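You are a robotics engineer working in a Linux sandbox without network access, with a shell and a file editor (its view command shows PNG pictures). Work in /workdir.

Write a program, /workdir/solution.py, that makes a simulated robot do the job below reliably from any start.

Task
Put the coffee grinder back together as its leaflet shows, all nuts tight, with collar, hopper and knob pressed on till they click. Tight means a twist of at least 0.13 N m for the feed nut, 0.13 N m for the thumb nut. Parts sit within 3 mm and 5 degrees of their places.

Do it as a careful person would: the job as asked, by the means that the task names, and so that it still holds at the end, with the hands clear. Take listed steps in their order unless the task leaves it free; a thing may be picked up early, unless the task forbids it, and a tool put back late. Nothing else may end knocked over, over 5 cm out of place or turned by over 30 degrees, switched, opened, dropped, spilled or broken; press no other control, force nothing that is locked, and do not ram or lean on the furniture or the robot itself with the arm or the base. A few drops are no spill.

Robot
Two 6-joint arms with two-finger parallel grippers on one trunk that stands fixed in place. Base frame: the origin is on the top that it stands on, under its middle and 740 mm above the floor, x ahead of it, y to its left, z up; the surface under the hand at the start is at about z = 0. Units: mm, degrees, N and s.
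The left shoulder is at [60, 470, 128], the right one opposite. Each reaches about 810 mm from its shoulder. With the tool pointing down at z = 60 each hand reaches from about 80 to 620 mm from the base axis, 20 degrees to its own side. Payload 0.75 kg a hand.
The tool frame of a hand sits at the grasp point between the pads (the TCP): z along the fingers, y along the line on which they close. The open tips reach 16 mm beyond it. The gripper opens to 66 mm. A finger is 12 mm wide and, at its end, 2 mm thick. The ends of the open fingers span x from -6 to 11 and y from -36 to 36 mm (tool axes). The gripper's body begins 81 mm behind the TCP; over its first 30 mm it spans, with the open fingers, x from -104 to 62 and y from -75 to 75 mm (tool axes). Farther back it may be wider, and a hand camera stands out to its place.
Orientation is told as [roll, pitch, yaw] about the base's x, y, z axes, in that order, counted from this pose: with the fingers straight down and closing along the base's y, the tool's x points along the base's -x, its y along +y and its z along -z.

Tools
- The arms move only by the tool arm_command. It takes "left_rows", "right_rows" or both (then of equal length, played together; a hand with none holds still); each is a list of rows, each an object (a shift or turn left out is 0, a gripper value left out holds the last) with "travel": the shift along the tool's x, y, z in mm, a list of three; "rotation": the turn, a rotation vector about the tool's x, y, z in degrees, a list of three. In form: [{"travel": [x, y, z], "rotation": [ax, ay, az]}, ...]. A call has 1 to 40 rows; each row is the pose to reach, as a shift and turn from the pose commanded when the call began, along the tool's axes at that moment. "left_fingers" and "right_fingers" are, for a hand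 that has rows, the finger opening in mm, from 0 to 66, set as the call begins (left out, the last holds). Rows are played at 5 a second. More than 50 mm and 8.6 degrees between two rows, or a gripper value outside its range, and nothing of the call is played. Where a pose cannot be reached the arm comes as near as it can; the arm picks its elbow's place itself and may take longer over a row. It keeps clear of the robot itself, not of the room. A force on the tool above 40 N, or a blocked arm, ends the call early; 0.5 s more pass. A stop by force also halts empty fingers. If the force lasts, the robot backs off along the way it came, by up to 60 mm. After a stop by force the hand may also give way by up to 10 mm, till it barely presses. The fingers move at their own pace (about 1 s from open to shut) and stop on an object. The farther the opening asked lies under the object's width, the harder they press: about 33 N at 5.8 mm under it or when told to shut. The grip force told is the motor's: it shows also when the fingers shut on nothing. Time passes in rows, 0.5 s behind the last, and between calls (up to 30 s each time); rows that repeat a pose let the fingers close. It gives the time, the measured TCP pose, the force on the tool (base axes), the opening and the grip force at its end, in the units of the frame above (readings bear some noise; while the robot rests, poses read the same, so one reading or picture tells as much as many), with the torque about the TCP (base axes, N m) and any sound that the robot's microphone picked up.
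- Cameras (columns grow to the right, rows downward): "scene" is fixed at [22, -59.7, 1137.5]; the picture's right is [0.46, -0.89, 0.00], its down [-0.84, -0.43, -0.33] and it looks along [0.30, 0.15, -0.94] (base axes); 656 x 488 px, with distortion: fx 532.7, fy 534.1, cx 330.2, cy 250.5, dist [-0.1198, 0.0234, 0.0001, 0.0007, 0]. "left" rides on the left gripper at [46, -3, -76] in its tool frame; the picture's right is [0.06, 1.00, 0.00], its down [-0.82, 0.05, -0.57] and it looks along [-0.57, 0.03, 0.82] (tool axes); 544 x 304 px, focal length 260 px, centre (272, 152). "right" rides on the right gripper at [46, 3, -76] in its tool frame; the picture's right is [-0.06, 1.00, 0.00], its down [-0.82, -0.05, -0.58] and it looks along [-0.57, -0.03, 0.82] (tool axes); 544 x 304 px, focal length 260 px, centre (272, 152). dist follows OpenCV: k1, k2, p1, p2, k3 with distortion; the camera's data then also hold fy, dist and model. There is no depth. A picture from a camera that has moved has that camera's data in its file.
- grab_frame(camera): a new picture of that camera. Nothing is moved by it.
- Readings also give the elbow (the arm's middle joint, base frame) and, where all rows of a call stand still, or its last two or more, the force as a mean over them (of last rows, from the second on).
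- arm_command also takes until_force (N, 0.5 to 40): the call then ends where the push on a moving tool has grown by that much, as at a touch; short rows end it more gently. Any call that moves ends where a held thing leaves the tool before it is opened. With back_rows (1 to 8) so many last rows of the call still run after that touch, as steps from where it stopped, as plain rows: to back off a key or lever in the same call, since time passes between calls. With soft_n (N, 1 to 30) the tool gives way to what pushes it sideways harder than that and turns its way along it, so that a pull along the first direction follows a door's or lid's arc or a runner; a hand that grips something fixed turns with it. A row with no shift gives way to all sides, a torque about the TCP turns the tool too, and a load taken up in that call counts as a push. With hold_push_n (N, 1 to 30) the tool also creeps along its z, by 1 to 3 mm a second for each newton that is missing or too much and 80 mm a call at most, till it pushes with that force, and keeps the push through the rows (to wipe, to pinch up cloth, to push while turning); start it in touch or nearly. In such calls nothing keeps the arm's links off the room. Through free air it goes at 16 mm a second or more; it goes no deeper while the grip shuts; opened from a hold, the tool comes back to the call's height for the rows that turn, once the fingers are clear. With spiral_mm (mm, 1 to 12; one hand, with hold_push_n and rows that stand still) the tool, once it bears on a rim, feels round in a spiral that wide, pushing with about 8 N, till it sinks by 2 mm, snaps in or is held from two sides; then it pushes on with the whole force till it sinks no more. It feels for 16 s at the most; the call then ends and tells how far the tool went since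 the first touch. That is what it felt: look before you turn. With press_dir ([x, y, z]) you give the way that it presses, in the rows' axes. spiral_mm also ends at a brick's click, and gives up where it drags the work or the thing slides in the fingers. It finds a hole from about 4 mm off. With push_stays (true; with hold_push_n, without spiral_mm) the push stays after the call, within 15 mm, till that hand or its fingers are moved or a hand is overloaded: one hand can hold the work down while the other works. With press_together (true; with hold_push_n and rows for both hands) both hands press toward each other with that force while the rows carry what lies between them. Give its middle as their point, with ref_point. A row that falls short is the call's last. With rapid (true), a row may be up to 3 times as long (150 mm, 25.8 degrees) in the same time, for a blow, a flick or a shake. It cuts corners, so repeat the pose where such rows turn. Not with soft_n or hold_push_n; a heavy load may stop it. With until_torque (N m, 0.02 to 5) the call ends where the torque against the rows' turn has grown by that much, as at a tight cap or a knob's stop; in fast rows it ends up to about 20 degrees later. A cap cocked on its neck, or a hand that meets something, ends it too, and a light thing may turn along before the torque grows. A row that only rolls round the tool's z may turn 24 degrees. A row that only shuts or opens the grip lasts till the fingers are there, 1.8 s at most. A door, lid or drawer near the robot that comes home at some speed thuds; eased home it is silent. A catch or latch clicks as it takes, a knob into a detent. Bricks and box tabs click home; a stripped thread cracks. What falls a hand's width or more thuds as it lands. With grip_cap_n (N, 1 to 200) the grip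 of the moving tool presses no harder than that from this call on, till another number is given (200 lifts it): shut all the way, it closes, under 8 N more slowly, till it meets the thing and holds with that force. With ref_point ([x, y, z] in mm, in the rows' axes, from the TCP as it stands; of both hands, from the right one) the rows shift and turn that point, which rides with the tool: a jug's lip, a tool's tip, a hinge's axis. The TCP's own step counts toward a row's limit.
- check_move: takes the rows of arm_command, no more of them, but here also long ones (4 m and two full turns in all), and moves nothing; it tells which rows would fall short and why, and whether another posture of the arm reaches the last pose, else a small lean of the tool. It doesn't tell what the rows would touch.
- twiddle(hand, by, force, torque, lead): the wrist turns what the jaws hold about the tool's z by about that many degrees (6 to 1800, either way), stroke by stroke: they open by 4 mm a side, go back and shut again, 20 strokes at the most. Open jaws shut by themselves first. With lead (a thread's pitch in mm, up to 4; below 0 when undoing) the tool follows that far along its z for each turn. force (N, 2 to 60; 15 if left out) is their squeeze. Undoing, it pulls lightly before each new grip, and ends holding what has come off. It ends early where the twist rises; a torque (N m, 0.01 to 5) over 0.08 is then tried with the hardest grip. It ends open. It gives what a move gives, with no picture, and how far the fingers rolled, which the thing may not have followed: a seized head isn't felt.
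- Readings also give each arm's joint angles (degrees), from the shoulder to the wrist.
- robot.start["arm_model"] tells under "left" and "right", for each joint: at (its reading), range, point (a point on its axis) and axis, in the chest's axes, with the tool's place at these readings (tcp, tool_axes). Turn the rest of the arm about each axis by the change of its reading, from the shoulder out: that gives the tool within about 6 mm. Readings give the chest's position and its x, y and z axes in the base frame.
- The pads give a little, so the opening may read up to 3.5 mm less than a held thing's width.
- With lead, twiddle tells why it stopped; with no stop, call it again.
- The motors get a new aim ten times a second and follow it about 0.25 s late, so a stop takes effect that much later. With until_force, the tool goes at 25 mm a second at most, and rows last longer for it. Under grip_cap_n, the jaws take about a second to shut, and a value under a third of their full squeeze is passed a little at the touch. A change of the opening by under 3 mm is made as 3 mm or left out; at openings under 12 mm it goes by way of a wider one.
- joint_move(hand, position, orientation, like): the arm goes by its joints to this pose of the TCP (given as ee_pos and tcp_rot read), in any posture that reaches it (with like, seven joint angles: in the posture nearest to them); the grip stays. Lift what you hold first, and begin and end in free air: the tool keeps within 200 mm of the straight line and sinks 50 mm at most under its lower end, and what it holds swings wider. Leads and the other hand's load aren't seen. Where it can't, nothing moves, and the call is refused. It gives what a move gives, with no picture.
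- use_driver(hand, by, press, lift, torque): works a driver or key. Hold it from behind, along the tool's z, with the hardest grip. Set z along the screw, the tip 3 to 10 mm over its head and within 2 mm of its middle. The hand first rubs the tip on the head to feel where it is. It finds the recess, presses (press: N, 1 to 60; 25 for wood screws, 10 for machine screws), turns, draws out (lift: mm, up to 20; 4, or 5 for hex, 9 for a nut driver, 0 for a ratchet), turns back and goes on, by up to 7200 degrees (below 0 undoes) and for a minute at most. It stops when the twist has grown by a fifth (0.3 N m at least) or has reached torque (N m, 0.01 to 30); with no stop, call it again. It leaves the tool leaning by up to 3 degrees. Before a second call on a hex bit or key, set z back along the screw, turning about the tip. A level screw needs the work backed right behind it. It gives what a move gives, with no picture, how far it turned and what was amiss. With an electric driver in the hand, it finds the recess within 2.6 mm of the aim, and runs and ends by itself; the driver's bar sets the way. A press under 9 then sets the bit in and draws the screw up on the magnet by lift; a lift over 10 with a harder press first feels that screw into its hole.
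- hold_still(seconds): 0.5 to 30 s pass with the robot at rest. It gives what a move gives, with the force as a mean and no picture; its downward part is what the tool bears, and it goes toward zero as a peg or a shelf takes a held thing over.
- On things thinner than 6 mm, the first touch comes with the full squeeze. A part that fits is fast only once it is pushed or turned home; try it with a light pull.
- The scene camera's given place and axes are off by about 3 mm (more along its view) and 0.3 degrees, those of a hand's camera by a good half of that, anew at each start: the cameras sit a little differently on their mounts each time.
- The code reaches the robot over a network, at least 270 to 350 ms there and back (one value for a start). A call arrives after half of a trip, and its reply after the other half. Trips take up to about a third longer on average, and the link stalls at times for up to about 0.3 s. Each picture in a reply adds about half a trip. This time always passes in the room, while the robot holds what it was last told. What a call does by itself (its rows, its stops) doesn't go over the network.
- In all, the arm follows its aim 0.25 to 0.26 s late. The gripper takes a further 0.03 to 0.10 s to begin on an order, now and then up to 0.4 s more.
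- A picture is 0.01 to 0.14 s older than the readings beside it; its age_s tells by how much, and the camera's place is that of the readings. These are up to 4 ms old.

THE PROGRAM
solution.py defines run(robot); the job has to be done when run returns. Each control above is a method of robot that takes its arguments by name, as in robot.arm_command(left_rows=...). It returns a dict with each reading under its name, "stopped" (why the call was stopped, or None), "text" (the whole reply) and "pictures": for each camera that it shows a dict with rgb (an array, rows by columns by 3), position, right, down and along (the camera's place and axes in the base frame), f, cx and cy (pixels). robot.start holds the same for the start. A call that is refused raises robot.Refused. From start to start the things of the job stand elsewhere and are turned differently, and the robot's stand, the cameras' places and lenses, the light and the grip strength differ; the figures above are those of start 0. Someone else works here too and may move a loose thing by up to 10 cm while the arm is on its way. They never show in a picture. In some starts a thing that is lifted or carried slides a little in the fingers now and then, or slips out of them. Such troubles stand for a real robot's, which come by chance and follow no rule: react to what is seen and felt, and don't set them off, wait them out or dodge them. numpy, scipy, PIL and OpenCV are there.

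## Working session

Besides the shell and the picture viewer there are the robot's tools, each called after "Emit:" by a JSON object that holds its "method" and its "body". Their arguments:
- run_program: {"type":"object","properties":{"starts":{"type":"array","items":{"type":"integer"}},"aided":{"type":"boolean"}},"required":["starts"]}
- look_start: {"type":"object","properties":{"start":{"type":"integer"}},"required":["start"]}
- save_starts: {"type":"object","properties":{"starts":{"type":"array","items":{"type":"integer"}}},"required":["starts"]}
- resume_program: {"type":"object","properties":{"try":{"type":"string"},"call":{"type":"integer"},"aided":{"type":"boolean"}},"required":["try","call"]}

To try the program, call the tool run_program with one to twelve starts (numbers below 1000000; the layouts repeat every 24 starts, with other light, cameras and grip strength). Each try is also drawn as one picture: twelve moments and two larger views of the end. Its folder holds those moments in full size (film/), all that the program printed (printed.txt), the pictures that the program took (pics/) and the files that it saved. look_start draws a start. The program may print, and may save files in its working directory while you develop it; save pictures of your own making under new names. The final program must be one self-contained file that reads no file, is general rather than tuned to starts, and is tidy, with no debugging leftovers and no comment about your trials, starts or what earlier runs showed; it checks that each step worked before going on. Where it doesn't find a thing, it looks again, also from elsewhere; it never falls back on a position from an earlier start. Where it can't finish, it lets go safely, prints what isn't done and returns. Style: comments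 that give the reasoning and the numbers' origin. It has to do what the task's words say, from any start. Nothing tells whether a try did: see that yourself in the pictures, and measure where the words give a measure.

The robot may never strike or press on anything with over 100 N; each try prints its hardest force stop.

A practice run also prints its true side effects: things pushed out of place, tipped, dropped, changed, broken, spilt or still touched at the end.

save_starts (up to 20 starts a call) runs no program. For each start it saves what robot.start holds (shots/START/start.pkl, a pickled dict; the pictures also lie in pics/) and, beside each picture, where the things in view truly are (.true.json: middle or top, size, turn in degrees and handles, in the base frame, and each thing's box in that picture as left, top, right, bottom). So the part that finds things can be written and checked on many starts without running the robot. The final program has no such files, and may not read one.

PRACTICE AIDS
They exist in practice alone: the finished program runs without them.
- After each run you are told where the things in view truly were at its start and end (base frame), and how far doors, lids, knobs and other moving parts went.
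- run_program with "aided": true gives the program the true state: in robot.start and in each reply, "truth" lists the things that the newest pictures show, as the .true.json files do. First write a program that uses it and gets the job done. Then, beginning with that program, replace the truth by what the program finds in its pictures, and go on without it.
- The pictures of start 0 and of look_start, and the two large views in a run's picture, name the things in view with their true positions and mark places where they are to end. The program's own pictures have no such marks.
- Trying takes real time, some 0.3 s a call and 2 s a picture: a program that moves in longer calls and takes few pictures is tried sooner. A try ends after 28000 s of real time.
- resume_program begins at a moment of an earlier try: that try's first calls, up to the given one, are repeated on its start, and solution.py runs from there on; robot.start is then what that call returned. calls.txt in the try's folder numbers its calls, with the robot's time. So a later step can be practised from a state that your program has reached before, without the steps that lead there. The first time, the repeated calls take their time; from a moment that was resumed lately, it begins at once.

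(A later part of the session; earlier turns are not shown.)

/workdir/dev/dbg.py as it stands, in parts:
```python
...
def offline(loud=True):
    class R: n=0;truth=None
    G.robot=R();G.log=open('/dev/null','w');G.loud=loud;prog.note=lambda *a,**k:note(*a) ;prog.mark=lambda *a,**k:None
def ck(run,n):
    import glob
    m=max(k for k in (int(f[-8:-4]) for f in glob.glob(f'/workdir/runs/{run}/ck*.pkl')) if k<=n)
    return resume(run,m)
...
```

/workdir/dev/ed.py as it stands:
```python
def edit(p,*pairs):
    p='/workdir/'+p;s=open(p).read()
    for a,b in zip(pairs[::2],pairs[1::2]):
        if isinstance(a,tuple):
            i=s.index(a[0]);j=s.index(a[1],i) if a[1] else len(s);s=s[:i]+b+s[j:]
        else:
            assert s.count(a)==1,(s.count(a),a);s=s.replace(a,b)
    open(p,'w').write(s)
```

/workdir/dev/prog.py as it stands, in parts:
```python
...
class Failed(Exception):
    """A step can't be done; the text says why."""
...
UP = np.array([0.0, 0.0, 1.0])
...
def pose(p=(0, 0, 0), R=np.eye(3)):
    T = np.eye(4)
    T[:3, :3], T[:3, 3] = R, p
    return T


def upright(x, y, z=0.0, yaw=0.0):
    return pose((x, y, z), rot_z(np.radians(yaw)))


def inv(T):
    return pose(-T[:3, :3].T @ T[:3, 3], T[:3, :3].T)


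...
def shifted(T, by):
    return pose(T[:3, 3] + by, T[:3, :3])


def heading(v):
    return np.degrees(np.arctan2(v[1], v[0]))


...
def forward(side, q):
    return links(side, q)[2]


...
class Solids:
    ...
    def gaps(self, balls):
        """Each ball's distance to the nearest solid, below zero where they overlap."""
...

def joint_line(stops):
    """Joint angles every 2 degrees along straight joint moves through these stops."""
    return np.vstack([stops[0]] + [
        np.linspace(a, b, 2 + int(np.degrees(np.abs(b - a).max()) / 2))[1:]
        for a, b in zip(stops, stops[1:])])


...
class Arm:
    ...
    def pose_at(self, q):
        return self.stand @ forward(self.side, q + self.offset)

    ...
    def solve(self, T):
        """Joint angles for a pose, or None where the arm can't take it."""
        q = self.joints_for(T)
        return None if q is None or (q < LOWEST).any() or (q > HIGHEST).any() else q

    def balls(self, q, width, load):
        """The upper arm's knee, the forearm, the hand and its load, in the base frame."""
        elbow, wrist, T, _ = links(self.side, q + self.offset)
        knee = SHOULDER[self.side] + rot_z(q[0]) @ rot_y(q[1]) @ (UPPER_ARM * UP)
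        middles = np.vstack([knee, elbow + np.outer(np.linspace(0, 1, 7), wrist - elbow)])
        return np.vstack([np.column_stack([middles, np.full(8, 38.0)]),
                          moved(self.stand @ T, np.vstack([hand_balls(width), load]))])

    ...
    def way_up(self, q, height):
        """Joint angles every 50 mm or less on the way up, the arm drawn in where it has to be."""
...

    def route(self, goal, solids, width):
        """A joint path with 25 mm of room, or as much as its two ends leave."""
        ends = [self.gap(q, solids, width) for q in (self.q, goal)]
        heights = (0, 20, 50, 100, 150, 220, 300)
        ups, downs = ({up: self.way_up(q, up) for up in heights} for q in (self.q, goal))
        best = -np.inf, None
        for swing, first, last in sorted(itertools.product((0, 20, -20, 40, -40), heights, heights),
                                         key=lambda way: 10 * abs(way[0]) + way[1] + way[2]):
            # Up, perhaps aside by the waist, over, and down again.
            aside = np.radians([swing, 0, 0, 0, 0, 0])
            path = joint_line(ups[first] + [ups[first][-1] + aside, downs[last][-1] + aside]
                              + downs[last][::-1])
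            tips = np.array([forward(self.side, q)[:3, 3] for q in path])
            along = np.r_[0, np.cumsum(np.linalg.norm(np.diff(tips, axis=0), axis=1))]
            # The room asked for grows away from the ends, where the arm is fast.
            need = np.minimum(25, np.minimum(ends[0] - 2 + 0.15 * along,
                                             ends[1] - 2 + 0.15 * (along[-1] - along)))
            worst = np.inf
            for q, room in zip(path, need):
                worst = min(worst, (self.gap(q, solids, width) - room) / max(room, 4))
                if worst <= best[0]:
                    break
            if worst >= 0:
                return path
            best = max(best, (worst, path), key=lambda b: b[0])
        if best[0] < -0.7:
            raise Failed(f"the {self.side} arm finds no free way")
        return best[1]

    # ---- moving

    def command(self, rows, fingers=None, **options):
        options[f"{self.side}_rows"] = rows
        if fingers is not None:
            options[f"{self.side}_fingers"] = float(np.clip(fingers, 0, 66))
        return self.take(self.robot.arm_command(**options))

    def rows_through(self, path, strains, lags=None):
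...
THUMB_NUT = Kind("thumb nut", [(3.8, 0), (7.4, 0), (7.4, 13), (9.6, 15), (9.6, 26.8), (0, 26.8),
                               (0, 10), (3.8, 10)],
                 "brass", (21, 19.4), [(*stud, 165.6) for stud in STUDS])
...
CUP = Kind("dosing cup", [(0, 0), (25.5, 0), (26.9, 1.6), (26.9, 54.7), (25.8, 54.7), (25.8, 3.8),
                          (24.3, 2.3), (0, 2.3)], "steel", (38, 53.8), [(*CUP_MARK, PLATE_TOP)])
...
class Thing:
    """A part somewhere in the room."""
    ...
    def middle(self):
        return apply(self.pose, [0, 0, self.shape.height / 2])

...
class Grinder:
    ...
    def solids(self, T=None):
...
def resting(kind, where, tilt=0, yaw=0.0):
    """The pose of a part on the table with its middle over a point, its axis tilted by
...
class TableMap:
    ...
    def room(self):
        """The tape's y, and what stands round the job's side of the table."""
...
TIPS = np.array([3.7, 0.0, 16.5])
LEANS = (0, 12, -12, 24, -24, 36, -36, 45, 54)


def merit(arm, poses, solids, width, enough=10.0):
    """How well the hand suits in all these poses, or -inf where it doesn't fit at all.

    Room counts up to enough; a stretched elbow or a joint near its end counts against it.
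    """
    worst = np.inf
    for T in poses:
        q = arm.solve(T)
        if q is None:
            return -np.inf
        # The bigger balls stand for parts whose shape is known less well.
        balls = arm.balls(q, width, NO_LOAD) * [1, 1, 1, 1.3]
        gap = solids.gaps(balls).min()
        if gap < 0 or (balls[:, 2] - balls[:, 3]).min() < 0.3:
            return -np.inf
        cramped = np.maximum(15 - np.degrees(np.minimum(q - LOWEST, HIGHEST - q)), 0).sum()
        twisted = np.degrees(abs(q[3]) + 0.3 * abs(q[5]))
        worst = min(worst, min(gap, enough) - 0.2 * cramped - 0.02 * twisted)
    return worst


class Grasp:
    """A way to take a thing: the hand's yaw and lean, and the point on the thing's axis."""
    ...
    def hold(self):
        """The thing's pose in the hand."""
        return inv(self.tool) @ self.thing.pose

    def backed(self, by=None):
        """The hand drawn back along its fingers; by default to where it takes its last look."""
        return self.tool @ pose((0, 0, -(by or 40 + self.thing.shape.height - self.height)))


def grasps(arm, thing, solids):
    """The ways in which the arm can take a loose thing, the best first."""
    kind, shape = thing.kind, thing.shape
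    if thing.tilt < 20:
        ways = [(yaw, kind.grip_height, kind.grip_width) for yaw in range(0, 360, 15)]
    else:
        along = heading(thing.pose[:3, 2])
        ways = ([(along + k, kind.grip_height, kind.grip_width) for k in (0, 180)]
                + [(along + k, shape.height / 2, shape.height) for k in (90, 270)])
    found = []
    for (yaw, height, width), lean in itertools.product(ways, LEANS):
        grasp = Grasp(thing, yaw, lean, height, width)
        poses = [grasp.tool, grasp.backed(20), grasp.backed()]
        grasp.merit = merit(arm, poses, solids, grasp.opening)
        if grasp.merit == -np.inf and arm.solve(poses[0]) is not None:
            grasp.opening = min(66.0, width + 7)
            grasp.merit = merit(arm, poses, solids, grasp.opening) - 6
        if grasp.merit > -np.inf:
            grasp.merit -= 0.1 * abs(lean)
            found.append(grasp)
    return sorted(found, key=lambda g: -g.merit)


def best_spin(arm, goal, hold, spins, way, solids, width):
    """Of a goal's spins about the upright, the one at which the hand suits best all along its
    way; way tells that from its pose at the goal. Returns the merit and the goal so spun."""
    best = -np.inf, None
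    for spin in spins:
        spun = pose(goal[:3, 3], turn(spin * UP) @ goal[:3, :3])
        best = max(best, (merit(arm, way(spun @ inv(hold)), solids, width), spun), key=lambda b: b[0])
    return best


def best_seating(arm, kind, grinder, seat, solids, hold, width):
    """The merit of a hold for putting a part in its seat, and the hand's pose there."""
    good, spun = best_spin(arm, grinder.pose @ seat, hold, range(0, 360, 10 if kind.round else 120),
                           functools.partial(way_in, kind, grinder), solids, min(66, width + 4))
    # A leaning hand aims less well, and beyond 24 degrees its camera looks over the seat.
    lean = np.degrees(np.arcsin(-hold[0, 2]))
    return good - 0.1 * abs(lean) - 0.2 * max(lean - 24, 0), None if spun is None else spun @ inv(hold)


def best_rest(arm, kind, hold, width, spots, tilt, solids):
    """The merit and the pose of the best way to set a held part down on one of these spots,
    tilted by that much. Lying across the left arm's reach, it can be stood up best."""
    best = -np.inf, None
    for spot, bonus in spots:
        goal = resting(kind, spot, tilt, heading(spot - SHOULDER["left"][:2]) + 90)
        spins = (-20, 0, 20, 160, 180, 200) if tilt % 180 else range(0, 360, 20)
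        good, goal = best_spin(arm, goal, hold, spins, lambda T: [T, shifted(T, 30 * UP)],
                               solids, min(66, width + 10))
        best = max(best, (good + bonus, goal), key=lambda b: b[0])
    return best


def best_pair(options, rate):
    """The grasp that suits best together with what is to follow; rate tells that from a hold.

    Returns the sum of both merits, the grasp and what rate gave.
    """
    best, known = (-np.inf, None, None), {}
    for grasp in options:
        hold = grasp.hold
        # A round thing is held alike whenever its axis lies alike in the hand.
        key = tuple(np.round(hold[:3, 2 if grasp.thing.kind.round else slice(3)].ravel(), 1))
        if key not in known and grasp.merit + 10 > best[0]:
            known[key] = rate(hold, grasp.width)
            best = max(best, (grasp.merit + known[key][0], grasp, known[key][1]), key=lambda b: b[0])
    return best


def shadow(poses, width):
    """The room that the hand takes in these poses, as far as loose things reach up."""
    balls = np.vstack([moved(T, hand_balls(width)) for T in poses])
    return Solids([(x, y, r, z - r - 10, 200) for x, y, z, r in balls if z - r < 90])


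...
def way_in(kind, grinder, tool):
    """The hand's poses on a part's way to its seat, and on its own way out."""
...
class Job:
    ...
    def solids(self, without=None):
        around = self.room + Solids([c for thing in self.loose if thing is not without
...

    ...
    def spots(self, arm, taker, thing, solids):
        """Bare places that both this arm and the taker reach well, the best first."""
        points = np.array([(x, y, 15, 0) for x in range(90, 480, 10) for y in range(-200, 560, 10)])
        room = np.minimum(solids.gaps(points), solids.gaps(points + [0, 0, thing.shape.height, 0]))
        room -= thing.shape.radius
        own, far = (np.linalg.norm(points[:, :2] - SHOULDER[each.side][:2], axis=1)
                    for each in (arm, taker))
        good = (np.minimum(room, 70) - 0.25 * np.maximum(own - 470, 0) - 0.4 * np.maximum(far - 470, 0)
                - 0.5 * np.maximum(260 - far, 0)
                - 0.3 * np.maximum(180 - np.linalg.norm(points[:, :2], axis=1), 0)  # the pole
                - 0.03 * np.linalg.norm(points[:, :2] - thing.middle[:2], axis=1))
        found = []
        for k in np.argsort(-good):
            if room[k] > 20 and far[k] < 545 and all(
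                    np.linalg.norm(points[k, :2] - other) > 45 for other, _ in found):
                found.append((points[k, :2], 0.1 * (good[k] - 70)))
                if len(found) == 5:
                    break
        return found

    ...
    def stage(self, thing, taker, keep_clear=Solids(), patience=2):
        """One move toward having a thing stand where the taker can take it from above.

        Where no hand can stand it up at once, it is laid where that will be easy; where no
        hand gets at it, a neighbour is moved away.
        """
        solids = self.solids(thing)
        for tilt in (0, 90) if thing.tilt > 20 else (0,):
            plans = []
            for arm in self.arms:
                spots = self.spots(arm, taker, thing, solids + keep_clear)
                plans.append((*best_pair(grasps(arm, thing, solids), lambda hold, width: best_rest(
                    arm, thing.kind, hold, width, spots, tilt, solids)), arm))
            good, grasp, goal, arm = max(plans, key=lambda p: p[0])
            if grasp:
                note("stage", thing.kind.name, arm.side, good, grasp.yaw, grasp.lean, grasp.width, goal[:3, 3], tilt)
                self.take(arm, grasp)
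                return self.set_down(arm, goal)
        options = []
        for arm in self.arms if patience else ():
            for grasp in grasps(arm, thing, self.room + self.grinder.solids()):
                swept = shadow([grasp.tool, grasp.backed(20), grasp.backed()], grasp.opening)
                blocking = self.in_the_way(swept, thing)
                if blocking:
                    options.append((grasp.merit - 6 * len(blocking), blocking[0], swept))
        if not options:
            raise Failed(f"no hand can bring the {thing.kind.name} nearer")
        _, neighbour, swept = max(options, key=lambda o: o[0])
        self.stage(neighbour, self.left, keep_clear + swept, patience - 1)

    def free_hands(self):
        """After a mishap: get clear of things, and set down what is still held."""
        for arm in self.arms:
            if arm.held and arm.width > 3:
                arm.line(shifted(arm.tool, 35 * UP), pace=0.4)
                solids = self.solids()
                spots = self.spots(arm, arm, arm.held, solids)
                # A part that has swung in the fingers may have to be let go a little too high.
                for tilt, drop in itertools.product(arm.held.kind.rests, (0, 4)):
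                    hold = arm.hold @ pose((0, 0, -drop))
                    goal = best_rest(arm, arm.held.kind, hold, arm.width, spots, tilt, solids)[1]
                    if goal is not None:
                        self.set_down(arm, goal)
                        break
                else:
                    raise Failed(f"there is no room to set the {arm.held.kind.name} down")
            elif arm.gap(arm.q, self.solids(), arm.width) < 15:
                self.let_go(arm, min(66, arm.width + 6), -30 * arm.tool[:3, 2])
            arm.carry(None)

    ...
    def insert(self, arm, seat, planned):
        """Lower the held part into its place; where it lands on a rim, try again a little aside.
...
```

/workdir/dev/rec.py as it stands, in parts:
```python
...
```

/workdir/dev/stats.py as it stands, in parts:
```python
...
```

```bash
cd /workdir/dev; cat > /tmp/t1.py <<'E'
import sys;sys.path.insert(0,'/workdir/dev')
from dbg import *
offline()
job,e=ck('034_start7',330)
th=[t for t in job.loose if t.kind is THUMB_NUT][0]
S=job.solids(th)
print([(t.kind.name,t.middle[:2].round()) for t in job.loose], job.grinder.pose[:2,3])
for arm in job.arms:
    sp=job.spots(arm,job.left,th,S);print(arm.side,sp)
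    for along in (15,195):
        t=Thing(THUMB_NUT,resting(THUMB_NUT,(167,16),90,along))
        for g in grasps(arm,t,S):
            if g.width<20 and abs(g.lean)>20:
                r=best_rest(arm,THUMB_NUT,g.hold,g.width,sp,0,S);print(along,round(g.yaw),g.lean,round(g.merit,1),'rest',round(r[0],1))
E
python /tmp/t1.py; grep -h "stage thumb" ../runs/034_start{0,1,2,5}/log.txt
```

```text
[('hopper lid', array([ 354., -105.])), ('grind collar', array([ 55., 153.])), ('knob', array([513.,  89.])), ('spout', array([327., 511.])), ('dosing cup', array([ 268., -205.])), ('hopper', array([ 532., -118.])), ('bean guard', array([  88., -124.])), ('thumb nut', array([ 431., -204.])), ('thumb nut', array([251., -62.])), ('brush', array([ 578., -252.])), ('thumb nut', array([384., -32.]))] [324.5  95.1]
left [(array([180,  20]), np.float64(-1.0102382198083226)), (array([180,  70]), np.float64(-1.1158329251742651)), (array([190, 120]), np.float64(-1.2125582696436539)), (array([430, 240]), np.float64(-1.3333431792691757)), (array([190, 170]), np.float64(-1.3359638518398165))]
195 -165 24 6.5 rest -inf
right [(array([180,  10]), np.float64(-1.8255950701271886)), (array([170,  60]), np.float64(-2.897119768428111)), (array([140, -20]), np.float64(-3.250562828914214)), (array([130,  30]), np.float64(-3.5324338132207687)), (array([160, 110]), np.float64(-4.209354335350843))]
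195 -165 24 6.4 rest -inf
319 stage thumb nut left 4.67 110.73 -24 19.40 [430.0 320.0 0.0] 0
418 stage thumb nut right 14.81 434.31 12 26.80 [126.9 117.0 9.6] 90
435 stage thumb nut left 4.78 172.88 -24 19.40 [90.0 160.0 0.0] 0
555 stage thumb nut right 8.42 8.90 36 26.80 [86.7 148.3 9.6] 90
577 stage thumb nut left 14.65 7.13 -24 19.40 [140.0 180.0 0.0] 0
404 stage thumb nut left 17.93 47.54 0 26.80 [178.3 233.4 9.6] 90
419 stage thumb nut left 14.24 -150.52 -24 19.40 [370.0 250.0 0.0] 0
514 stage thumb nut left 18.97 -54.94 0 26.80 [168.0 224.0 9.6] 90
529 stage thumb nut left 14.21 -153.43 -24 19.40 [370.0 250.0 0.0] 0
640 stage thumb nut right 16.74 -87.26 0 19.40 [136.8 7.4 9.6] 90
657 stage thumb nut left 19.19 281.07 0 26.80 [178.3 233.4 9.6] 90
673 stage thumb nut left 14.12 29.48 -24 19.40 [380.0 260.0 0.0] 0
518 stage thumb nut left 13.97 -160.04 -24 19.40 [90.0 210.0 0.0] 0
607 stage thumb nut left 13.22 52.79 -24 19.40 [90.0 210.0 0.0] 0
712 stage thumb nut right 14.53 118.22 0 19.40 [288.2 13.7 9.6] 90
730 stage thumb nut left 19.11 318.07 0 26.80 [188.2 203.6 9.6] 90
746 stage thumb nut left 13.31 28.30 -24 19.40 [90.0 210.0 0.0] 0
313 stage thumb nut left 18.64 204.06 0 26.80 [76.7 168.7 9.6] 90
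331 stage thumb nut left 14.63 -174.29 -24 19.40 [90.0 170.0 0.0] 0
425 stage thumb nut left 16.82 -49.66 12 19.40 [76.7 168.7 9.6] 90
443 stage thumb nut left 7.82 -154.29 -24 19.40 [90.0 170.0 0.0] 0
534 stage thumb nut left 14.95 319.98 24 19.40 [384.2 297.9 9.6] 90
554 stage thumb nut left 14.90 64.13 -24 19.40 [390.0 370.0 0.0] 0
```

```bash
cd /workdir/dev; tail -12 ../runs/034_start0/log.txt | cut -c1-140; cat > t_cup.py <<'E'
from dbg import *
offline()
for run,n in (('034_start0',2000),):
    job,e=ck(run,n);arm=job.left;tool=e['tool'];S=job.solids()
    print(job.grinder.pose[:3,3],heading(job.grinder.pose[:,0]),[(b[0][:3,3].round(),b[1]) for b in job.room.boxes[3:]])
    T=way_in(CUP,job.grinder,tool)[0];q=arm.solve(T);t=time.time()
    for qq in (q,arm.q):
      for r in arm.way_up(qq,300):
        B=arm.balls(r,arm.width,arm.load);g=S.gaps(B);k=g.argmin()
        print(np.degrees(r),arm.pose_at(r)[:3,3],round(g[k]),k,len(B),B[k],job.room.gaps(B).min().round())
E
python t_cup.py
```

```text
900 hold dosing cup 0.67 0.65 [-0.3 0.3 -0.3] [-0.1 -0.1 0.0] 52.60  TRUE [2.5 -1.8 0.1] tilt 0
903 held dosing cup 0.58 52.60 TRUE [3.7 -0.3 -1.0] tilt 1
905 lower [0.6 0.3 1.2] [-0.5 2.0 10.3]
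906 lower [0.7 0.5 1.1] [0.2 2.9 13.0]
909 fetch dosing cup left 0.04 4.54 270 -12 8.74 -29.26
912 locate dosing cup 0.77 0.70 [-0.6 0.1 0.5] 0.53 TRUE [2.9 -0.6 0.1] tilt 0
920 shut 53.20 53.80 [0.5 -0.3 1.8]
921 hold dosing cup 0.68 0.59 [-0.7 0.5 0.5] [0.0 0.1 0.0] 53.20  TRUE [3.5 -0.7 0.5] tilt 0
922 MARK fetched
925 held dosing cup 0.63 53.20 TRUE [3.3 -0.8 0.3] tilt 1
927 lower [-0.8 -0.4 -0.1] [-0.3 -2.2 10.3]
928 lower [-0.9 -0.4 -0.1] [2.0 -6.0 16.9]
[277.6  67.9   0.9] 0.61019135340738 [(array([ 642., -422.,  104.]), (60, np.float64(66.0), 155)), (array([642., 374., 104.]), (60, np.float64(219.0), 155))]
[-46.3  56.3  28.6  -5.4 104.8 -17.2] [423.1  66.3  75.9] 11 199 298 [396.3  80.3  26.8   1. ] 107.0
[-46.3  48.4  34.   -5.4 107.2 -17.4] [409.5  80.8 125.9] 10 235 298 [379.3  77.2 131.6   1. ] 129.0
[-46.3  43.2  34.1  -5.6 112.4 -18. ] [395.8  95.2 176. ] 5 219 298 [371.7  80.  128.6   1. ] 156.0
[-46.3  40.5  29.   -6.  120.  -18.8] [381.9 109.5 226. ] 39 203 298 [365.4  89.9 177.    1. ] 179.0
[-46.3  30.9  36.1  -6.1 121.  -19.2] [358.1 134.3 275.1] 44 201 298 [330.7 128.2 225.7   1. ] 194.0
[-46.3  24.7  36.1  -6.6 121.  -20. ] [344.3 146.9 322.7] 55 219 298 [324.6 126.4 275.3   1. ] 197.0
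[-46.3  22.1  29.1  -7.8 121.  -21.7] [337.3 149.4 373.7] 91 201 298 [318.9 131.7 323.    1. ] 199.0
[-80.7  35.1  68.5   0.3  87.5   9.5] [139.7   6.4  74.2] 34 75 298 [ 96.2 -10.6 128.9   9. ] 34.0
[-80.7  33.2  62.1   0.3  95.7   9.5] [139.8   6.4 124.2] 34 174 298 [ 81.9  -5.7 221.1  18. ] 34.0
[-80.7  33.1  52.7   0.4 105.2   9.6] [139.7   6.5 174.2] 34 174 298 [ 81.9  -5.9 271.1  18. ] 34.0
[-80.7  36.   37.8   0.4 117.1   9.7] [139.3   6.6 224.2] 34 174 298 [ 81.7  -6.1 321.1  18. ] 34.0
[-80.7  31.   36.6   0.4 121.    9.7] [135.9  28.  272.5] 30 168 298 [ 78.1  -0.4 365.9  18. ] 30.0
[-80.7  24.6  36.9   0.4 121.    9.8] [133.1  46.9 319.9] 31 168 298 [ 73.8  28.3 414.8  18. ] 31.0
[-80.7  21.6  30.5   0.5 121.    9.9] [132.3  54.3 370.1] 39 168 298 [ 70.4  51.2 465.2  18. ] 39.0
```

```bash
cd /workdir/dev; cat > /tmp/e1.py <<'E'
import sys;sys.path.insert(0,'/workdir/dev')
from ed import edit
edit('src/d_arm.py',
('    def route(self','    # ---- moving'),
'''    def ways_out(self, q):
        """Ways up from a pose, each with about its length. A stretched arm can't rise without
        drawing in, so some begin with a swing of the waist."""
        ways = [(height, self.way_up(q, height)) for height in (0, 20, 50, 100, 150, 220, 300)]
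        low = self.way_up(q, 10)
        return ways + [(height + 20 * abs(swing), low + self.way_up(swung(low[-1], swing), height))
                       for swing in (8, -8) for height in (100, 200, 300)]

    def route(self, goal, solids, width):
        """A joint path with 25 mm of room, or as much as its two ends leave."""
        gap = functools.cache(lambda *q: self.gap(np.array(q), solids, width))
        best = -np.inf, None
        for swing, (_, first), (_, last) in sorted(
                itertools.product((0, 20, -20, 40, -40), self.ways_out(self.q), self.ways_out(goal)),
                key=lambda way: 10 * abs(way[0]) + way[1][0] + way[2][0]):
            # Up, perhaps aside, over, and down again.
            path = joint_line(first + [swung(first[-1], swing), swung(last[-1], swing)] + last[::-1])
            tips = np.array([forward(self.side, q)[:3, 3] for q in path])
            along = np.r_[0, np.cumsum(np.linalg.norm(np.diff(tips, axis=0), axis=1))]
            # The room asked for grows away from the ends.
            need = np.minimum(gap(*self.q) + 0.15 * along, gap(*goal) + 0.15 * (along[-1] - along)) - 2
            worst = np.inf
            for k in np.argsort(need):
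                room = min(need[k], 25)
                worst = min(worst, (gap(*path[k]) - room) / max(room, 4))
                if worst <= best[0]:
                    break
            if worst >= 0:
                return path
            best = max(best, (worst, path), key=lambda b: b[0])
        if best[0] < -0.7:
            raise Failed(f"the {self.side} arm finds no free way")
        return best[1]

''',
'''def joint_line(stops):''','''def swung(q, by):
    """Joint angles with the waist turned by so many degrees."""
    return q + np.radians([by, 0, 0, 0, 0, 0])


def joint_line(stops):''')
edit('src/h_plan.py',
('def best_spin(','def best_pair('),
'''def best_seating(arm, kind, grinder, seat, solids, hold, width):
    """The merit of a hold for putting a part in its seat, and the hand's pose there."""
    best = -np.inf, None
    for spin in range(0, 360, 10 if kind.round else 120):
        tool = grinder.pose @ seat @ upright(0, 0, 0, spin) @ inv(hold)
        good = merit(arm, way_in(kind, grinder, tool), solids, min(66, width + 4))
        best = max(best, (good, tool), key=lambda b: b[0])
    # A leaning hand aims less well, and beyond 24 degrees its camera looks over the seat.
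    lean = np.degrees(np.arcsin(-hold[0, 2]))
    return best[0] - 0.1 * abs(lean) - 0.2 * max(lean - 24, 0), best[1]


def rests(arms, kind, spots, tilt, solids):
    """Poses of a part on these spots, tilted by that much, each after its bonus, the best first.

    A part that is laid on its side is to be stood up next, by a quarter turn of a hand that
    has taken it leaning back, so there has to be room for that hand.
    """
    found = []
    for (spot, bonus), yaw in itertools.product(spots, range(0, 360, 20)):
        goal = resting(kind, spot, tilt, yaw)
        if tilt % 180:
            grasp = Grasp(Thing(kind, goal), yaw, -24, kind.grip_height, kind.grip_width)
            bonus += max(merit(arm, grasp.way, solids, grasp.opening) - 10 - 5 * k
                         for k, arm in enumerate(arms))
        found.append((bonus, goal))
    return sorted(found, key=lambda f: -f[0])


def best_rest(arm, goals, solids, hold, width):
    """The merit and the pose of the best of these ways to set a held part down."""
    best = -np.inf, None
    for bonus, goal in goals:
        if bonus + ROOMY > best[0]:
            tool = goal @ inv(hold)
            good = merit(arm, [tool, shifted(tool, 30 * UP)], solids, min(66, width + 10))
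            best = max(best, (good + bonus, goal), key=lambda b: b[0])
    return best


''',
"- 10 - 5 * k","- ROOMY - 5 * k",
"enough=10.0","enough=ROOMY",
"grasp.merit + 10 > best[0]","grasp.merit + ROOMY > best[0]",
"LEANS = (0, 12, -12, 24, -24, 36, -36, 45, 54)\n","LEANS = (0, 12, -12, 24, -24, 36, -36, 45, 54)\nROOMY = 10.0  # more room than this round the hand is of no further use\n",
'''        return self.tool @ pose((0, 0, -(by or 40 + self.thing.shape.height - self.height)))
''','''        return self.tool @ pose((0, 0, -(by or 40 + self.thing.shape.height - self.height)))

    @property
    def way(self):
        return [self.tool, self.backed(20), self.backed()]
''',
'''        poses = [grasp.tool, grasp.backed(20), grasp.backed()]
''','''        poses = grasp.way
''')
edit('src/i_job.py',
"shadow([grasp.tool, grasp.backed(20), grasp.backed()], grasp.opening)","shadow(grasp.way, grasp.opening)",
'''                plans.append((*best_pair(grasps(arm, thing, solids), lambda hold, width: best_rest(
                    arm, thing.kind, hold, width, spots, tilt, solids)), arm))
''','''                rate = functools.partial(
                    best_rest, arm, rests(self.arms, thing.kind, spots, tilt, solids), solids)
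                plans.append((*best_pair(grasps(arm, thing, solids), rate), arm))
''',
'''                    hold = arm.hold @ pose((0, 0, -drop))
                    goal = best_rest(arm, arm.held.kind, hold, arm.width, spots, tilt, solids)[1]
''','''                    goals = rests(self.arms, arm.held.kind, spots, tilt, solids)
                    goal = best_rest(arm, goals, solids, arm.hold @ pose((0, 0, -drop)), arm.width)[1]
''',
"if len(found) == 5:","if len(found) == 12:")
E
python /tmp/e1.py; cd ..; python dev/build.py; python dev/names.py dev/prog.py; cd dev;  cat > t_cup.py <<'E'
from dbg import *
offline()
for run,n in (('032_start7',551),('032_start8',878),('034_start0',2000)):
    job,e=ck(run,n);arm=job.left;tool=e['tool'];S=job.solids()
    T=way_in(CUP,job.grinder,tool)[0];q=arm.solve(T);t=time.time()
    p=arm.route(q,S,arm.width);print(len(p),time.time()-t,[round(arm.gap(k,S,arm.width)) for k in p[::3]])
E
python t_cup.py; grep -E -B12 -A14 "MISHAP stopped" ../runs/034_start{8,11}/log.txt -h | cut -c1-140
```

```text
undefined set() {'CELL'}
unused set()
67 5.092641353607178 [15, 53, 77, 83, 72, 56, 41, 31, 21, 21, 24, 33, 23, 21, 31, 22, 18, 25, 35, 23, 10, 17, 12]
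98 4.710219383239746 [27, 32, 32, 33, 43, 55, 51, 43, 36, 28, 24, 62, 102, 124, 96, 64, 47, 39, 53, 83, 124, 127, 115, 128, 105, 65, 61, 52, 28, 23, 20, 22, 25]
87 2.9197535514831543 [24, 34, 34, 34, 34, 34, 34, 30, 30, 34, 39, 75, 76, 73, 75, 83, 103, 128, 129, 112, 107, 97, 82, 72, 72, 56, 36, 21, 16]
377 MARK seated
377 stage thumb nut left 19.32 302.35 0 26.80 [167.2 86.0 9.6] 90
379 locate thumb nut 0.44 0.69 [-0.5 -0.1 -0.0] 2.03 TRUE [2.7 0.8 0.4] tilt 90
385 shut 26.30 26.80 [0.5 -0.3 -0.4]
386 hold thumb nut 0.35 0.59 [0.5 0.1 -0.0] [-0.0 0.0 0.3] 26.30  TRUE [3.2 1.2 0.5] tilt 90
389 held thumb nut 0.36 26.30 TRUE [2.0 0.9 -0.3] tilt 90
391 lower [0.7 0.5 0.2] [-0.3 -0.4 10.1]
392 lower [0.8 0.3 0.2] [1.5 -3.5 15.5]
395 stage thumb nut left 19.66 267.53 0 26.80 [167.2 86.0 9.6] 90
397 locate thumb nut 0.45 0.77 [-0.5 1.5 -0.0] 1.27 TRUE [2.1 0.8 0.4] tilt 90
402 shut 26.30 26.80 [-0.1 0.9 1.4]
403 hold thumb nut 0.40 0.65 [1.1 0.0 0.0] [-0.0 0.0 -0.2] 26.30  TRUE [1.8 0.8 0.4] tilt 90
404 MISHAP stopped in row 5 (left hand): the held thing left the tool; the commanded pose is now the measured one
474 found thumb nut [180.0 118.5 9.6] 90.00
474 MARK again
474 stage thumb nut left 18.80 180.00 0 19.40 [167.3 105.8 9.6] 90
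476 locate thumb nut 0.50 0.66 [-0.2 -0.7 -0.0] 1.11 TRUE [2.3 1.3 0.4] tilt 90
480 shut 17.80 19.40 [0.7 -0.4 0.5]
481 hold thumb nut 0.52 0.74 [1.1 0.0 -0.1] [-0.0 -0.4 0.3] 17.80  TRUE [1.7 1.2 0.5] tilt 90
484 held thumb nut 0.47 17.80 TRUE [1.8 1.1 0.1] tilt 90
486 lower [-0.7 0.6 0.5] [0.0 -0.2 4.3]
487 lower [-0.4 0.3 -0.0] [-0.6 1.5 12.0]
490 stage thumb nut left 19.05 218.43 0 19.40 [167.3 105.8 9.6] 90
492 locate thumb nut 0.51 0.73 [0.1 -0.1 -0.0] 1.01 TRUE [1.7 1.5 0.4] tilt 90
496 shut 17.80 19.40 [0.4 -0.2 1.6]
497 hold thumb nut 0.46 0.70 [1.3 0.0 -0.0] [0.0 -0.4 0.5] 17.80  TRUE [2.2 1.4 0.4] tilt 90
500 held thumb nut 0.49 17.80 TRUE [2.3 1.4 -0.7] tilt 90
--
572 stroke 318.99 3.30 False 0.06
580 grip [-0.4 -0.5 1.7] 18.00
581 stroke 318.61 2.32 False 0.03
588 grip [-1.2 -1.0 0.7] 17.80
589 stroke 319.10 1.35 False 0.06
597 grip [-0.3 -1.4 -2.8] 18.30
598 stroke 318.76 0.38 False 0.05
604 grip [-0.4 -2.3 0.5] 17.80
605 stroke 319.11 -0.60 False 0.00
609 grip [-1.5 -3.7 0.6] 18.00
610 stroke 318.98 -1.57 False 0.04
615 grip [-0.9 -4.1 -1.2] 18.00
616 MISHAP stopped in row 8 (left hand): the held thing left the tool; the commanded pose is now the measured one
681 MARK again
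687 grinder 0.70 0.69 [0.5 -0.6 0.2] -0.04 [0.0 0.0 0.1 0.1] 0.68
687 inspect thumb nut 0.60 0.66 1.11 [0.2 -0.3 -0.7] 0.60 TRUE [3.9 -5.5 0.5] tilt 0
694 MARK touch
696 stroke 61.15 2.71 True -0.19
703 grip [-0.0 1.2 0.7] 17.80
704 tighten 6.53 True -0.08
705 twist 1.32 0.18 -43.37
706 twist 0.34 0.16 -43.17
707 twist 0.44 0.19 -43.07
708 twist 0.26 0.24 -42.57
713 grinder 0.59 0.69 [-0.3 0.1 0.1] -0.70 [0.2 0.2 0.4 0.3] 0.62
713 inspect thumb nut 0.55 0.61 3.07 [0.4 -0.8 -1.0] 0.14 TRUE [4.3 -5.8 0.7] tilt 0
713 MARK seated
```

```bash
cd /workdir/runs; cat > /tmp/t2.py <<'E'
import glob,numpy as np,re,sys
for d in sorted(glob.glob(sys.argv[1]+'_*')):
    on=False
    for l in open(d+'/log.txt'):
        w=l.split()
        if w[1]=='rests' and 'nut' in l: s=f'{d[9:]} {w[2]} {w[4]}|';on=True
        elif on and w[1]=='grip': s+=' '+','.join(x.strip('[]') for x in w[2:4])
        elif on and w[1]=='stroke' and w[4]=='True': s+=f' S{w[3]}'
        elif on and w[1]=='twist': s+=f' t{w[3][1:]}'
        elif on and w[1]=='grinder' and 'screw' not in l: print(s,'| moved',*w[4:8]);on=False
E
python /tmp/t2.py 034
```

```text
0 feed 7.04| -0.6,1.0 0.3,1.0 0.4,1.1 0.5,1.1 -0.3,1.0 -0.3,1.0 -0.4,1.0 S0.34 1.4,-0.4 t.09 t.22 t.16 t.26 t.17 t.21 t.22 | moved [-0.4 0.1 0.2] 0.15
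0 thumb 5.79| -0.7,1.1 0.1,0.7 -0.4,0.7 0.0,0.8 0.2,0.7 0.8,0.7 0.7,1.0 S-0.89 -0.2,-0.2 t.23 t.19 | moved [0.1 -0.0 0.2] 0.41
0 thumb 5.65| -0.1,0.6 0.4,0.6 0.3,0.6 0.2,0.6 0.1,0.8 -0.2,0.6 -0.3,0.7 S-1.00 0.1,-0.6 t.24 t.16 t.18 t.27 t.21 | moved [-0.4 0.3 -0.1] -0.19
0 thumb 5.43| 1.1,0.7 0.2,0.4 0.8,0.5 -0.1,0.6 -0.1,0.8 0.3,0.6 -0.1,0.8 S-1.23 0.2,-0.3 t.17 t.21 t.20 | moved [0.1 -0.1 -0.3] -0.01
1 feed 7.06| 0.9,-0.0 0.8,0.3 -0.2,0.1 -0.1,0.3 0.4,0.1 -0.2,0.2 0.1,-0.0 S0.36 -0.6,-0.3 t.12 t.22 t.19 | moved [0.1 0.3 -0.1] -0.23
1 thumb 5.93| 0.3,-0.0 0.3,0.1 -0.6,0.2 0.3,0.1 -0.4,-0.1 -0.4,-0.0 0.2,-0.2 S-0.75 0.3,-0.2 t.08 t.27 t.22 | moved [-0.2 0.2 0.2] -0.64
1 thumb 5.19| -0.8,0.4 -0.6,-0.1 -0.1,-0.4 -0.0,-0.5 -0.7,-1.4 -1.1,-2.7 -0.3,-4.1 S-1.47 -1.8,4.2 t.24 t.16 t.19 t.25 | moved [4.0 5.1 0.1] -0.22
1 thumb 5.37| -0.5,-0.1 -0.2,0.1 -0.3,0.0 -0.7,-0.1 0.2,0.1 0.0,-0.1 -0.3,0.1 S-1.31 0.2,-0.0 t.21 t.18 t.26 t.16 t.30 t.22 | moved [-0.1 0.4 -0.4] -0.15
11 feed 5.71| -0.4,0.4 -1.1,0.2 -0.4,0.3 0.4,0.2 0.3,0.1 -0.6,0.2 -0.7,0.0 S-1.03 0.7,0.6 t.07 t.29 t.24 | moved [0.1 0.0 -0.2] -0.10
11 thumb 4.26| 0.2,0.3 -0.1,0.8 0.2,0.9 0.3,0.8 0.6,0.7 -0.1,0.9 -0.4,0.7 S-2.40 0.4,0.9 t.15 t.16 t.24 t.19 | moved [-0.1 -0.1 -0.1] -0.08
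11 thumb 4.84| 0.5,0.6 -0.4,-0.5 -1.2,-1.0 -0.3,-1.4 -0.4,-2.3 -1.5,-3.7 -0.9,-4.1 | moved [0.5 -0.6 0.2] -0.04
18 feed 6.75| 0.5,-0.8 -0.7,-1.0 -0.2,-1.0 -0.2,-0.8 -0.4,-1.0 -0.2,-0.8 0.2,-0.8 S0.06 -1.0,1.0 t.11 t.18 t.24 t.18 t.19 t.25 | moved [1.4 1.9 -0.4] 1.60
18 thumb 4.24| 0.5,1.2 0.4,0.9 0.2,1.1 -0.8,1.0 0.1,-0.2 -1.0,-0.2 -0.7,-0.9 S-2.39 0.9,0.8 t.12 t.23 t.16 t.26 t.18 t.30 t.20 | moved [0.6 1.1 0.1] 1.29
18 thumb 4.92| 1.0,1.0 0.6,1.0 -0.5,0.9 0.1,1.2 0.1,1.1 0.3,0.9 0.1,1.2 S-1.74 0.6,-0.8 t.26 t.17 t.19 t.31 | moved [0.1 0.9 0.4] 0.54
2 feed 6.48| 0.1,1.0 -0.3,0.9 -0.3,1.1 -0.0,0.9 0.6,1.1 0.1,1.0 -0.1,1.0 S-0.28 -0.2,0.5 t.12 t.25 t.17 t.22 t.19 t.16 t.26 t.16 -0.1,1.0 S-0.31 -0.4,0.3 t.19 t.16 t.22 t.19 t.26 t.18 t.16 t.29 0.4,0.8 S-0.35 -0.4,0.7 t.19 t.15 t.31 t.22 | moved [-0.2 -0.1 -0.2] -0.08
2 thumb 5.10| 0.5,1.0 -0.1,1.3 -0.3,1.3 -0.0,1.2 -0.2,1.2 -0.2,1.2 0.3,1.2 S-1.60 -0.2,0.3 t.17 t.17 t.20 t.16 t.32 t.20 | moved [0.1 -0.3 -0.5] -0.57
2 thumb 5.70| -0.0,1.1 0.7,1.2 0.1,1.2 0.4,1.0 -0.7,-0.8 -0.4,-1.4 0.3,-1.3 S-0.97 -0.9,2.3 t.23 t.22 | moved [1.9 2.6 -0.1] 0.25
2 thumb 5.39| 0.6,0.8 -0.2,0.8 -0.0,1.1 -0.1,0.9 -0.6,0.9 -0.4,0.8 0.2,0.9 S-1.25 -0.0,0.6 t.21 t.20 | moved [-0.3 0.1 0.0] 0.11
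5 feed 6.39| -0.3,0.6 -0.4,0.7 0.6,0.8 -0.0,0.8 0.2,0.6 0.6,0.9 0.4,0.8 S-0.34 0.7,-0.2 t.14 t.21 t.18 t.21 t.16 t.22 t.20 | moved [0.0 0.2 -0.0] -0.03
5 thumb 4.76| -0.5,0.4 0.0,0.5 -0.6,0.6 -0.7,-0.0 -0.1,0.2 -0.5,0.1 0.1,-0.0 S-1.90 0.6,0.1 t.22 t.20 | moved [0.5 0.3 0.6] 0.40
5 thumb 6.04| -0.3,0.7 -0.4,0.3 -0.6,0.3 -0.6,0.3 0.3,0.1 -0.2,0.2 0.8,0.5 S-0.62 0.2,0.2 t.22 t.16 t.22 t.20 | moved [-0.3 1.1 0.6] 0.28
5 thumb 5.29| 0.3,0.3 -0.5,0.3 -0.3,0.3 -0.6,0.1 0.2,0.3 0.1,0.3 0.0,0.4 S-1.37 0.6,-0.4 t.20 t.17 t.24 t.18 t.30 t.21 | moved [0.2 -0.1 0.4] -0.07
7 feed 6.51| 0.8,1.6 -0.3,1.5 -0.3,2.1 0.1,1.9 0.5,1.8 0.4,1.9 -0.4,2.1 S-0.25 0.4,-1.4 t.16 t.21 t.15 t.19 t.22 t.21 | moved [-2.0 -0.6 0.7] -1.43
8 feed 6.70| -0.8,-0.3 -0.5,-0.4 -0.4,-0.3 0.2,-0.2 -0.1,-0.3 -0.1,-0.3 -0.2,-0.2 S-0.05 0.1,0.2 t.13 t.26 t.23 | moved [-0.4 0.1 0.2] -0.03
```

View /workdir/runs/034_start1/film.png

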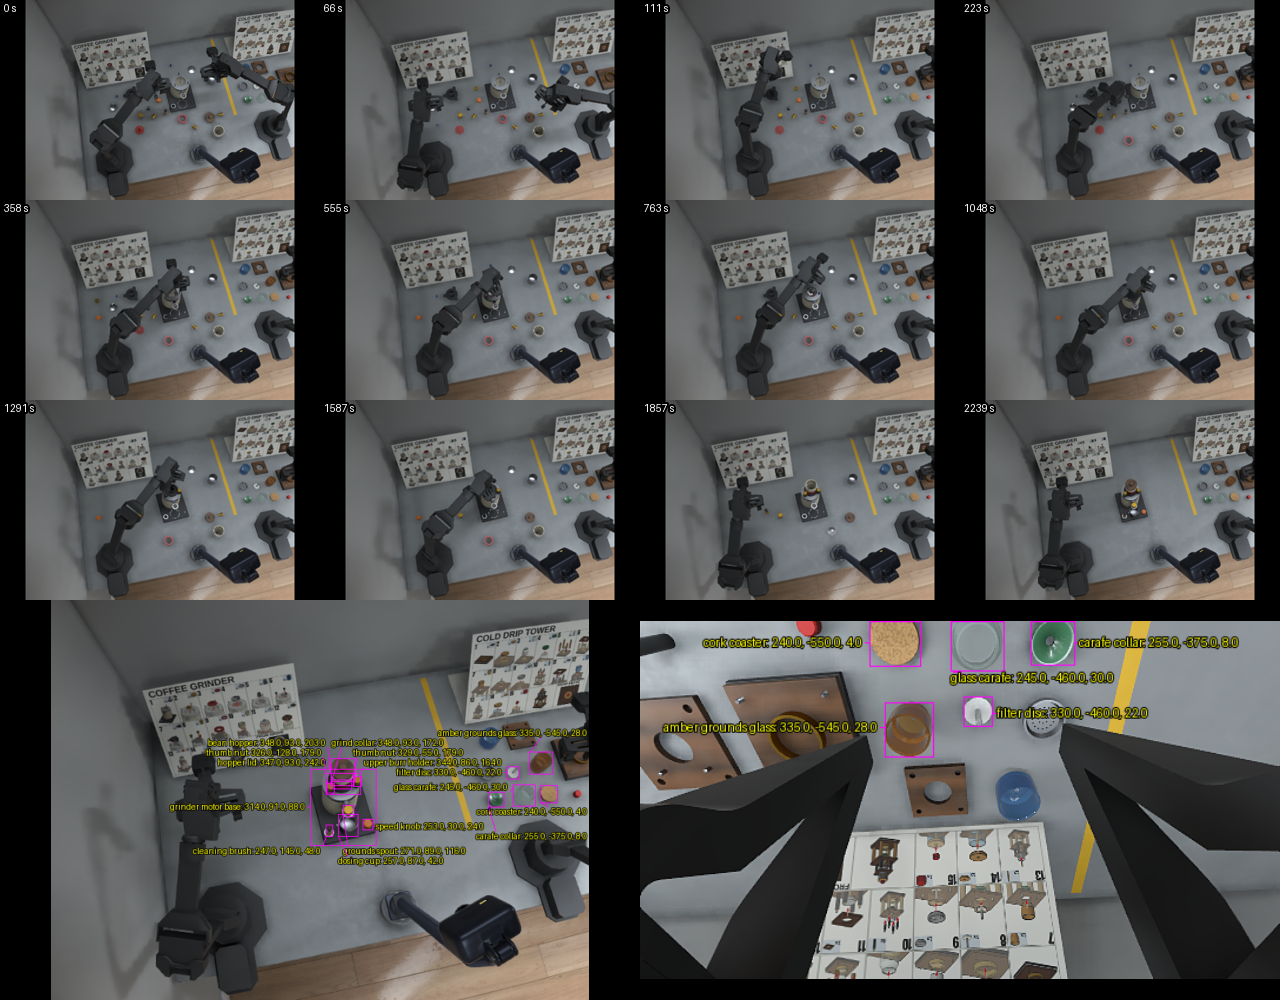

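```bash
cd /workdir/runs; for d in 034_start{0,1,2,5}; do echo -n "$d: "; grep -E " rests " $d/log.txt | awk '{printf "%s:%s ", substr($3,1,4), $(NF-1)}'; echo; grep -E " press " $d/log.txt | awk '{printf "%s/%s%s ", $3,$4, ($NF=="True"?"! |":"")}'; echo; done; grep -h SLID 034_*/log.txt | cut -c1-150; grep -h "heard" 034_*/replies.txt | sort | uniq -c; python ../dev/stats.py inspect 034; python ../dev/stats.py held 034
```

```text
034_start0: thru:0.11 burr:0.56 lowe:1.45 feed:7.04 die:0.37 die:-0.15 die:-0.10 uppe:0.08 thum:5.79 thum:5.65 thum:5.43 grin:-0.02 hopp:1.33 bean:0.60 hopp:0.09 brus:0.02 knob:1.00 spou:-1.29 
8.00/-1.44! | 8.00/-0.61 12.00/-1.13! | 8.00/-0.18 12.00/-0.61 16.00/-1.92! | 
034_start1: thru:-0.03 burr:-0.17 lowe:3.13 feed:7.06 die:-0.93 die:-0.37 die:-0.53 uppe:-0.88 thum:5.93 thum:5.19 thum:5.37 grin:1.86 hopp:0.96 bean:0.81 hopp:0.93 brus:-1.65 knob:0.30 spou:-1.74 dosi:-0.04 
8.00/-1.48 12.00/-3.81! | 8.00/-0.49 12.00/-1.09! | 8.00/-0.14 12.00/-0.92! | 
034_start2: thru:-0.65 burr:-0.06 lowe:3.42 feed:6.48 die:-0.39 die:-0.39 die:-0.87 uppe:-0.70 thum:5.10 thum:5.70 thum:5.39 grin:0.92 hopp:2.26 bean:1.02 hopp:0.48 brus:-0.32 knob:0.79 spou:-1.94 dosi:-0.82 
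8.00/-1.08! | 8.00/-1.10 12.00/-1.60 16.00/-2.10! | 8.00/-0.07 12.00/-1.10! | 
034_start5: thru:-0.16 burr:0.11 lowe:2.70 feed:6.39 die:-0.18 die:-0.31 die:-0.47 uppe:-0.32 thum:4.76 thum:6.04 thum:5.29 grin:0.11 hopp:1.32 bean:0.08 hopp:-0.34 brus:-0.39 knob:1.54 spou:-1.35 dosi:-0.16 
8.00/-0.74! | 8.00/0.01 12.00/-1.27! | 8.00/-0.80! | 
275 hold die spring 0.43 0.68 [-0.7 0.1 0.2] [0.1 -2.7 0.0] 11.20 SLID TRUE [3.4 -0.8 0.1] tilt 1
308 hold die spring 0.50 0.68 [-0.4 0.2 0.2] [0.1 -2.9 0.0] 11.00 SLID TRUE [-2.6 -3.5 1.0] tilt 0
315 hold die spring 0.43 0.71 [-0.6 -0.1 0.8] [-0.0 -3.2 -0.0] 11.00 SLID TRUE [4.2 -4.5 0.7] tilt 1
277 hold die spring 0.38 0.62 [-0.8 0.2 0.0] [0.1 -3.6 0.0] 11.20 SLID TRUE [2.8 0.9 0.6] tilt 0
652 hold thumb nut 0.38 0.59 [-0.7 0.0 3.1] [-0.1 0.0 0.3] 26.30 SLID TRUE [3.2 0.1 0.1] tilt 90
     12 heard: snap
thrust washer      8 med [0.53 0.78] max 0.56 low 0.45/0.66@034s8:91 0.48/0.79@034s2:181 0.51/0.73@034s1:175 0.53/0.75@034s18:91
burr carrier       8 med [0.46 0.73] max 0.48 low 0.44/0.55@034s18:116 0.44/0.73@034s11:172 0.44/0.76@034s0:111 0.46/0.64@034s1:195
lower burr         8 med [0.72 0.83] max 0.75 low 0.7/0.85@034s7:128 0.71/0.82@034s1:214 0.71/0.84@034s2:296 0.72/0.77@034s18:135
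feed nut           8 med [0.36 0.6 ] max 0.41 low 0.3/0.52@034s18:216 0.34/0.61@034s1:299 0.35/0.67@034s11:304 0.36/0.65@034s7:208
die spring         24 med [0.48 0.7 ] max 0.55 low 0.4/0.58@034s18:293 0.42/0.59@034s18:246 0.42/0.62@034s8:330 0.42/0.66@034s0:264
upper burr holder  8 med [0.6  0.67] max 0.67 low 0.48/0.56@034s18:317 0.59/0.65@034s2:518 0.6/0.68@034s0:319 0.6/0.72@034s5:313
thumb nut          17 med [0.55 0.63] max 0.62 low 0.44/0.54@034s18:421 0.46/0.65@034s5:425 0.5/0.64@034s0:690 0.53/0.59@034s18:536
grind collar       4 med [0.62 0.92] max 0.63 low 0.6/0.9@034s5:676 0.61/0.93@034s1:797 0.62/0.88@034s0:715 0.63/0.93@034s2:862
hopper             4 med [0.7  0.74] max 0.73 low 0.67/0.73@034s1:828 0.7/0.69@034s2:902 0.71/0.75@034s0:741 0.73/0.75@034s5:718
bean guard         4 med [0.68 0.66] max 0.72 low 0.64/0.63@034s2:941 0.67/0.67@034s0:762 0.69/0.65@034s1:870 0.72/0.74@034s5:759
hopper lid         4 med [0.64 0.71] max 0.67 low 0.62/0.71@034s0:807 0.63/0.71@034s5:797 0.66/0.74@034s1:892 0.67/0.65@034s2:968
brush              4 med [0.44 0.54] max 0.47 low 0.37/0.61@034s0:838 0.41/0.61@034s1:917 0.46/0.48@034s2:987 0.47/0.44@034s5:821
knob               4 med [0.68 0.72] max 0.69 low 0.63/0.75@034s0:861 0.68/0.65@034s2:1015 0.68/0.9@034s5:853 0.69/0.7@034s1:943
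spout              4 med [0.64 0.9 ] max 0.75 low 0.62/0.91@034s5:877 0.63/0.93@034s1:974 0.64/0.84@034s2:1042 0.75/0.88@034s0:891
dosing cup         3 med [0.82 0.74] max 0.86 low 0.79/0.71@034s1:1022 0.82/0.74@034s2:1090 0.86/0.78@034s5:903
thrust washer      10 med [ 0.55 24.6 ] max 0.62 low 0.51/24.9@034s1:162 0.52/23.8@034s5:77 0.52/24.6@034s8:74 0.54/23.8@034s1:109
burr carrier       8 med [ 0.58 16.7 ] max 0.61 low 0.48/16.7@034s2:262 0.54/16.2@034s18:103 0.57/16.8@034s0:99 0.58/16.4@034s8:172
lower burr         8 med [ 0.46 47.05] max 0.51 low 0.44/47.2@034s18:126 0.45/46.4@034s1:205 0.45/46.6@034s5:126 0.45/47.0@034s8:197
feed nut           9 med [ 0.36 17.8 ] max 0.38 low 0.3/17.8@034s18:145 0.31/18.1@034s8:216 0.32/17.4@034s0:146 0.36/18.1@034s5:148
die spring         21 med [ 0.35 11.2 ] max 0.49 low 0.27/11.2@034s11:367 0.28/10.7@034s5:276 0.29/11.2@034s8:339 0.3/11.2@034s0:229
upper burr holder  8 med [ 0.6  34.85] max 0.64 low 0.54/34.9@034s18:305 0.57/35.0@034s0:303 0.58/34.5@034s1:388 0.59/34.4@034s8:365
thumb nut          73 med [ 0.4 18. ] max 0.59 low 0.27/18.2@034s18:348 0.31/18.0@034s1:445 0.32/26.4@034s2:740 0.33/17.7@034s1:558
hopper             7 med [ 0.68 59.4 ] max 0.69 low 0.59/59.2@034s1:811 0.59/59.4@034s0:549 0.61/59.6@034s2:888 0.68/59.2@034s5:688
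grind collar       5 med [ 0.62 52.5 ] max 0.65 low 0.58/51.0@034s5:664 0.6/52.8@034s2:848 0.62/52.5@034s1:783 0.64/52.8@034s1:75
bean guard         7 med [ 0.63 10.4 ] max 0.7 low 0.53/10.5@034s5:729 0.56/10.6@034s2:914 0.62/10.4@034s0:750 0.63/10.4@034s1:841
hopper lid         7 med [ 0.65 18.4 ] max 0.8 low 0.49/18.0@034s1:882 0.57/18.4@034s0:792 0.63/18.5@034s2:953 0.65/18.4@034s5:786
brush              7 med [ 0.4 16.5] max 0.45 low 0.32/16.5@034s1:125 0.36/16.6@034s0:820 0.38/16.6@034s5:807 0.4/16.2@034s1:901
knob               5 med [ 0.53 24.6 ] max 0.62 low 0.52/24.2@034s2:1000 0.52/24.4@034s0:849 0.53/24.9@034s1:92 0.57/24.6@034s1:928
spout              5 med [ 0.56 26.4 ] max 0.6 low 0.5/26.4@034s11:73 0.56/26.4@034s1:956 0.56/26.6@034s5:867 0.58/26.4@034s2:1026
dosing cup         7 med [ 0.79 52.8 ] max 0.86 low 0.54/52.8@034s1:988 0.58/52.6@034s0:903 0.63/53.2@034s0:925 0.79/52.8@034s1:1009
```

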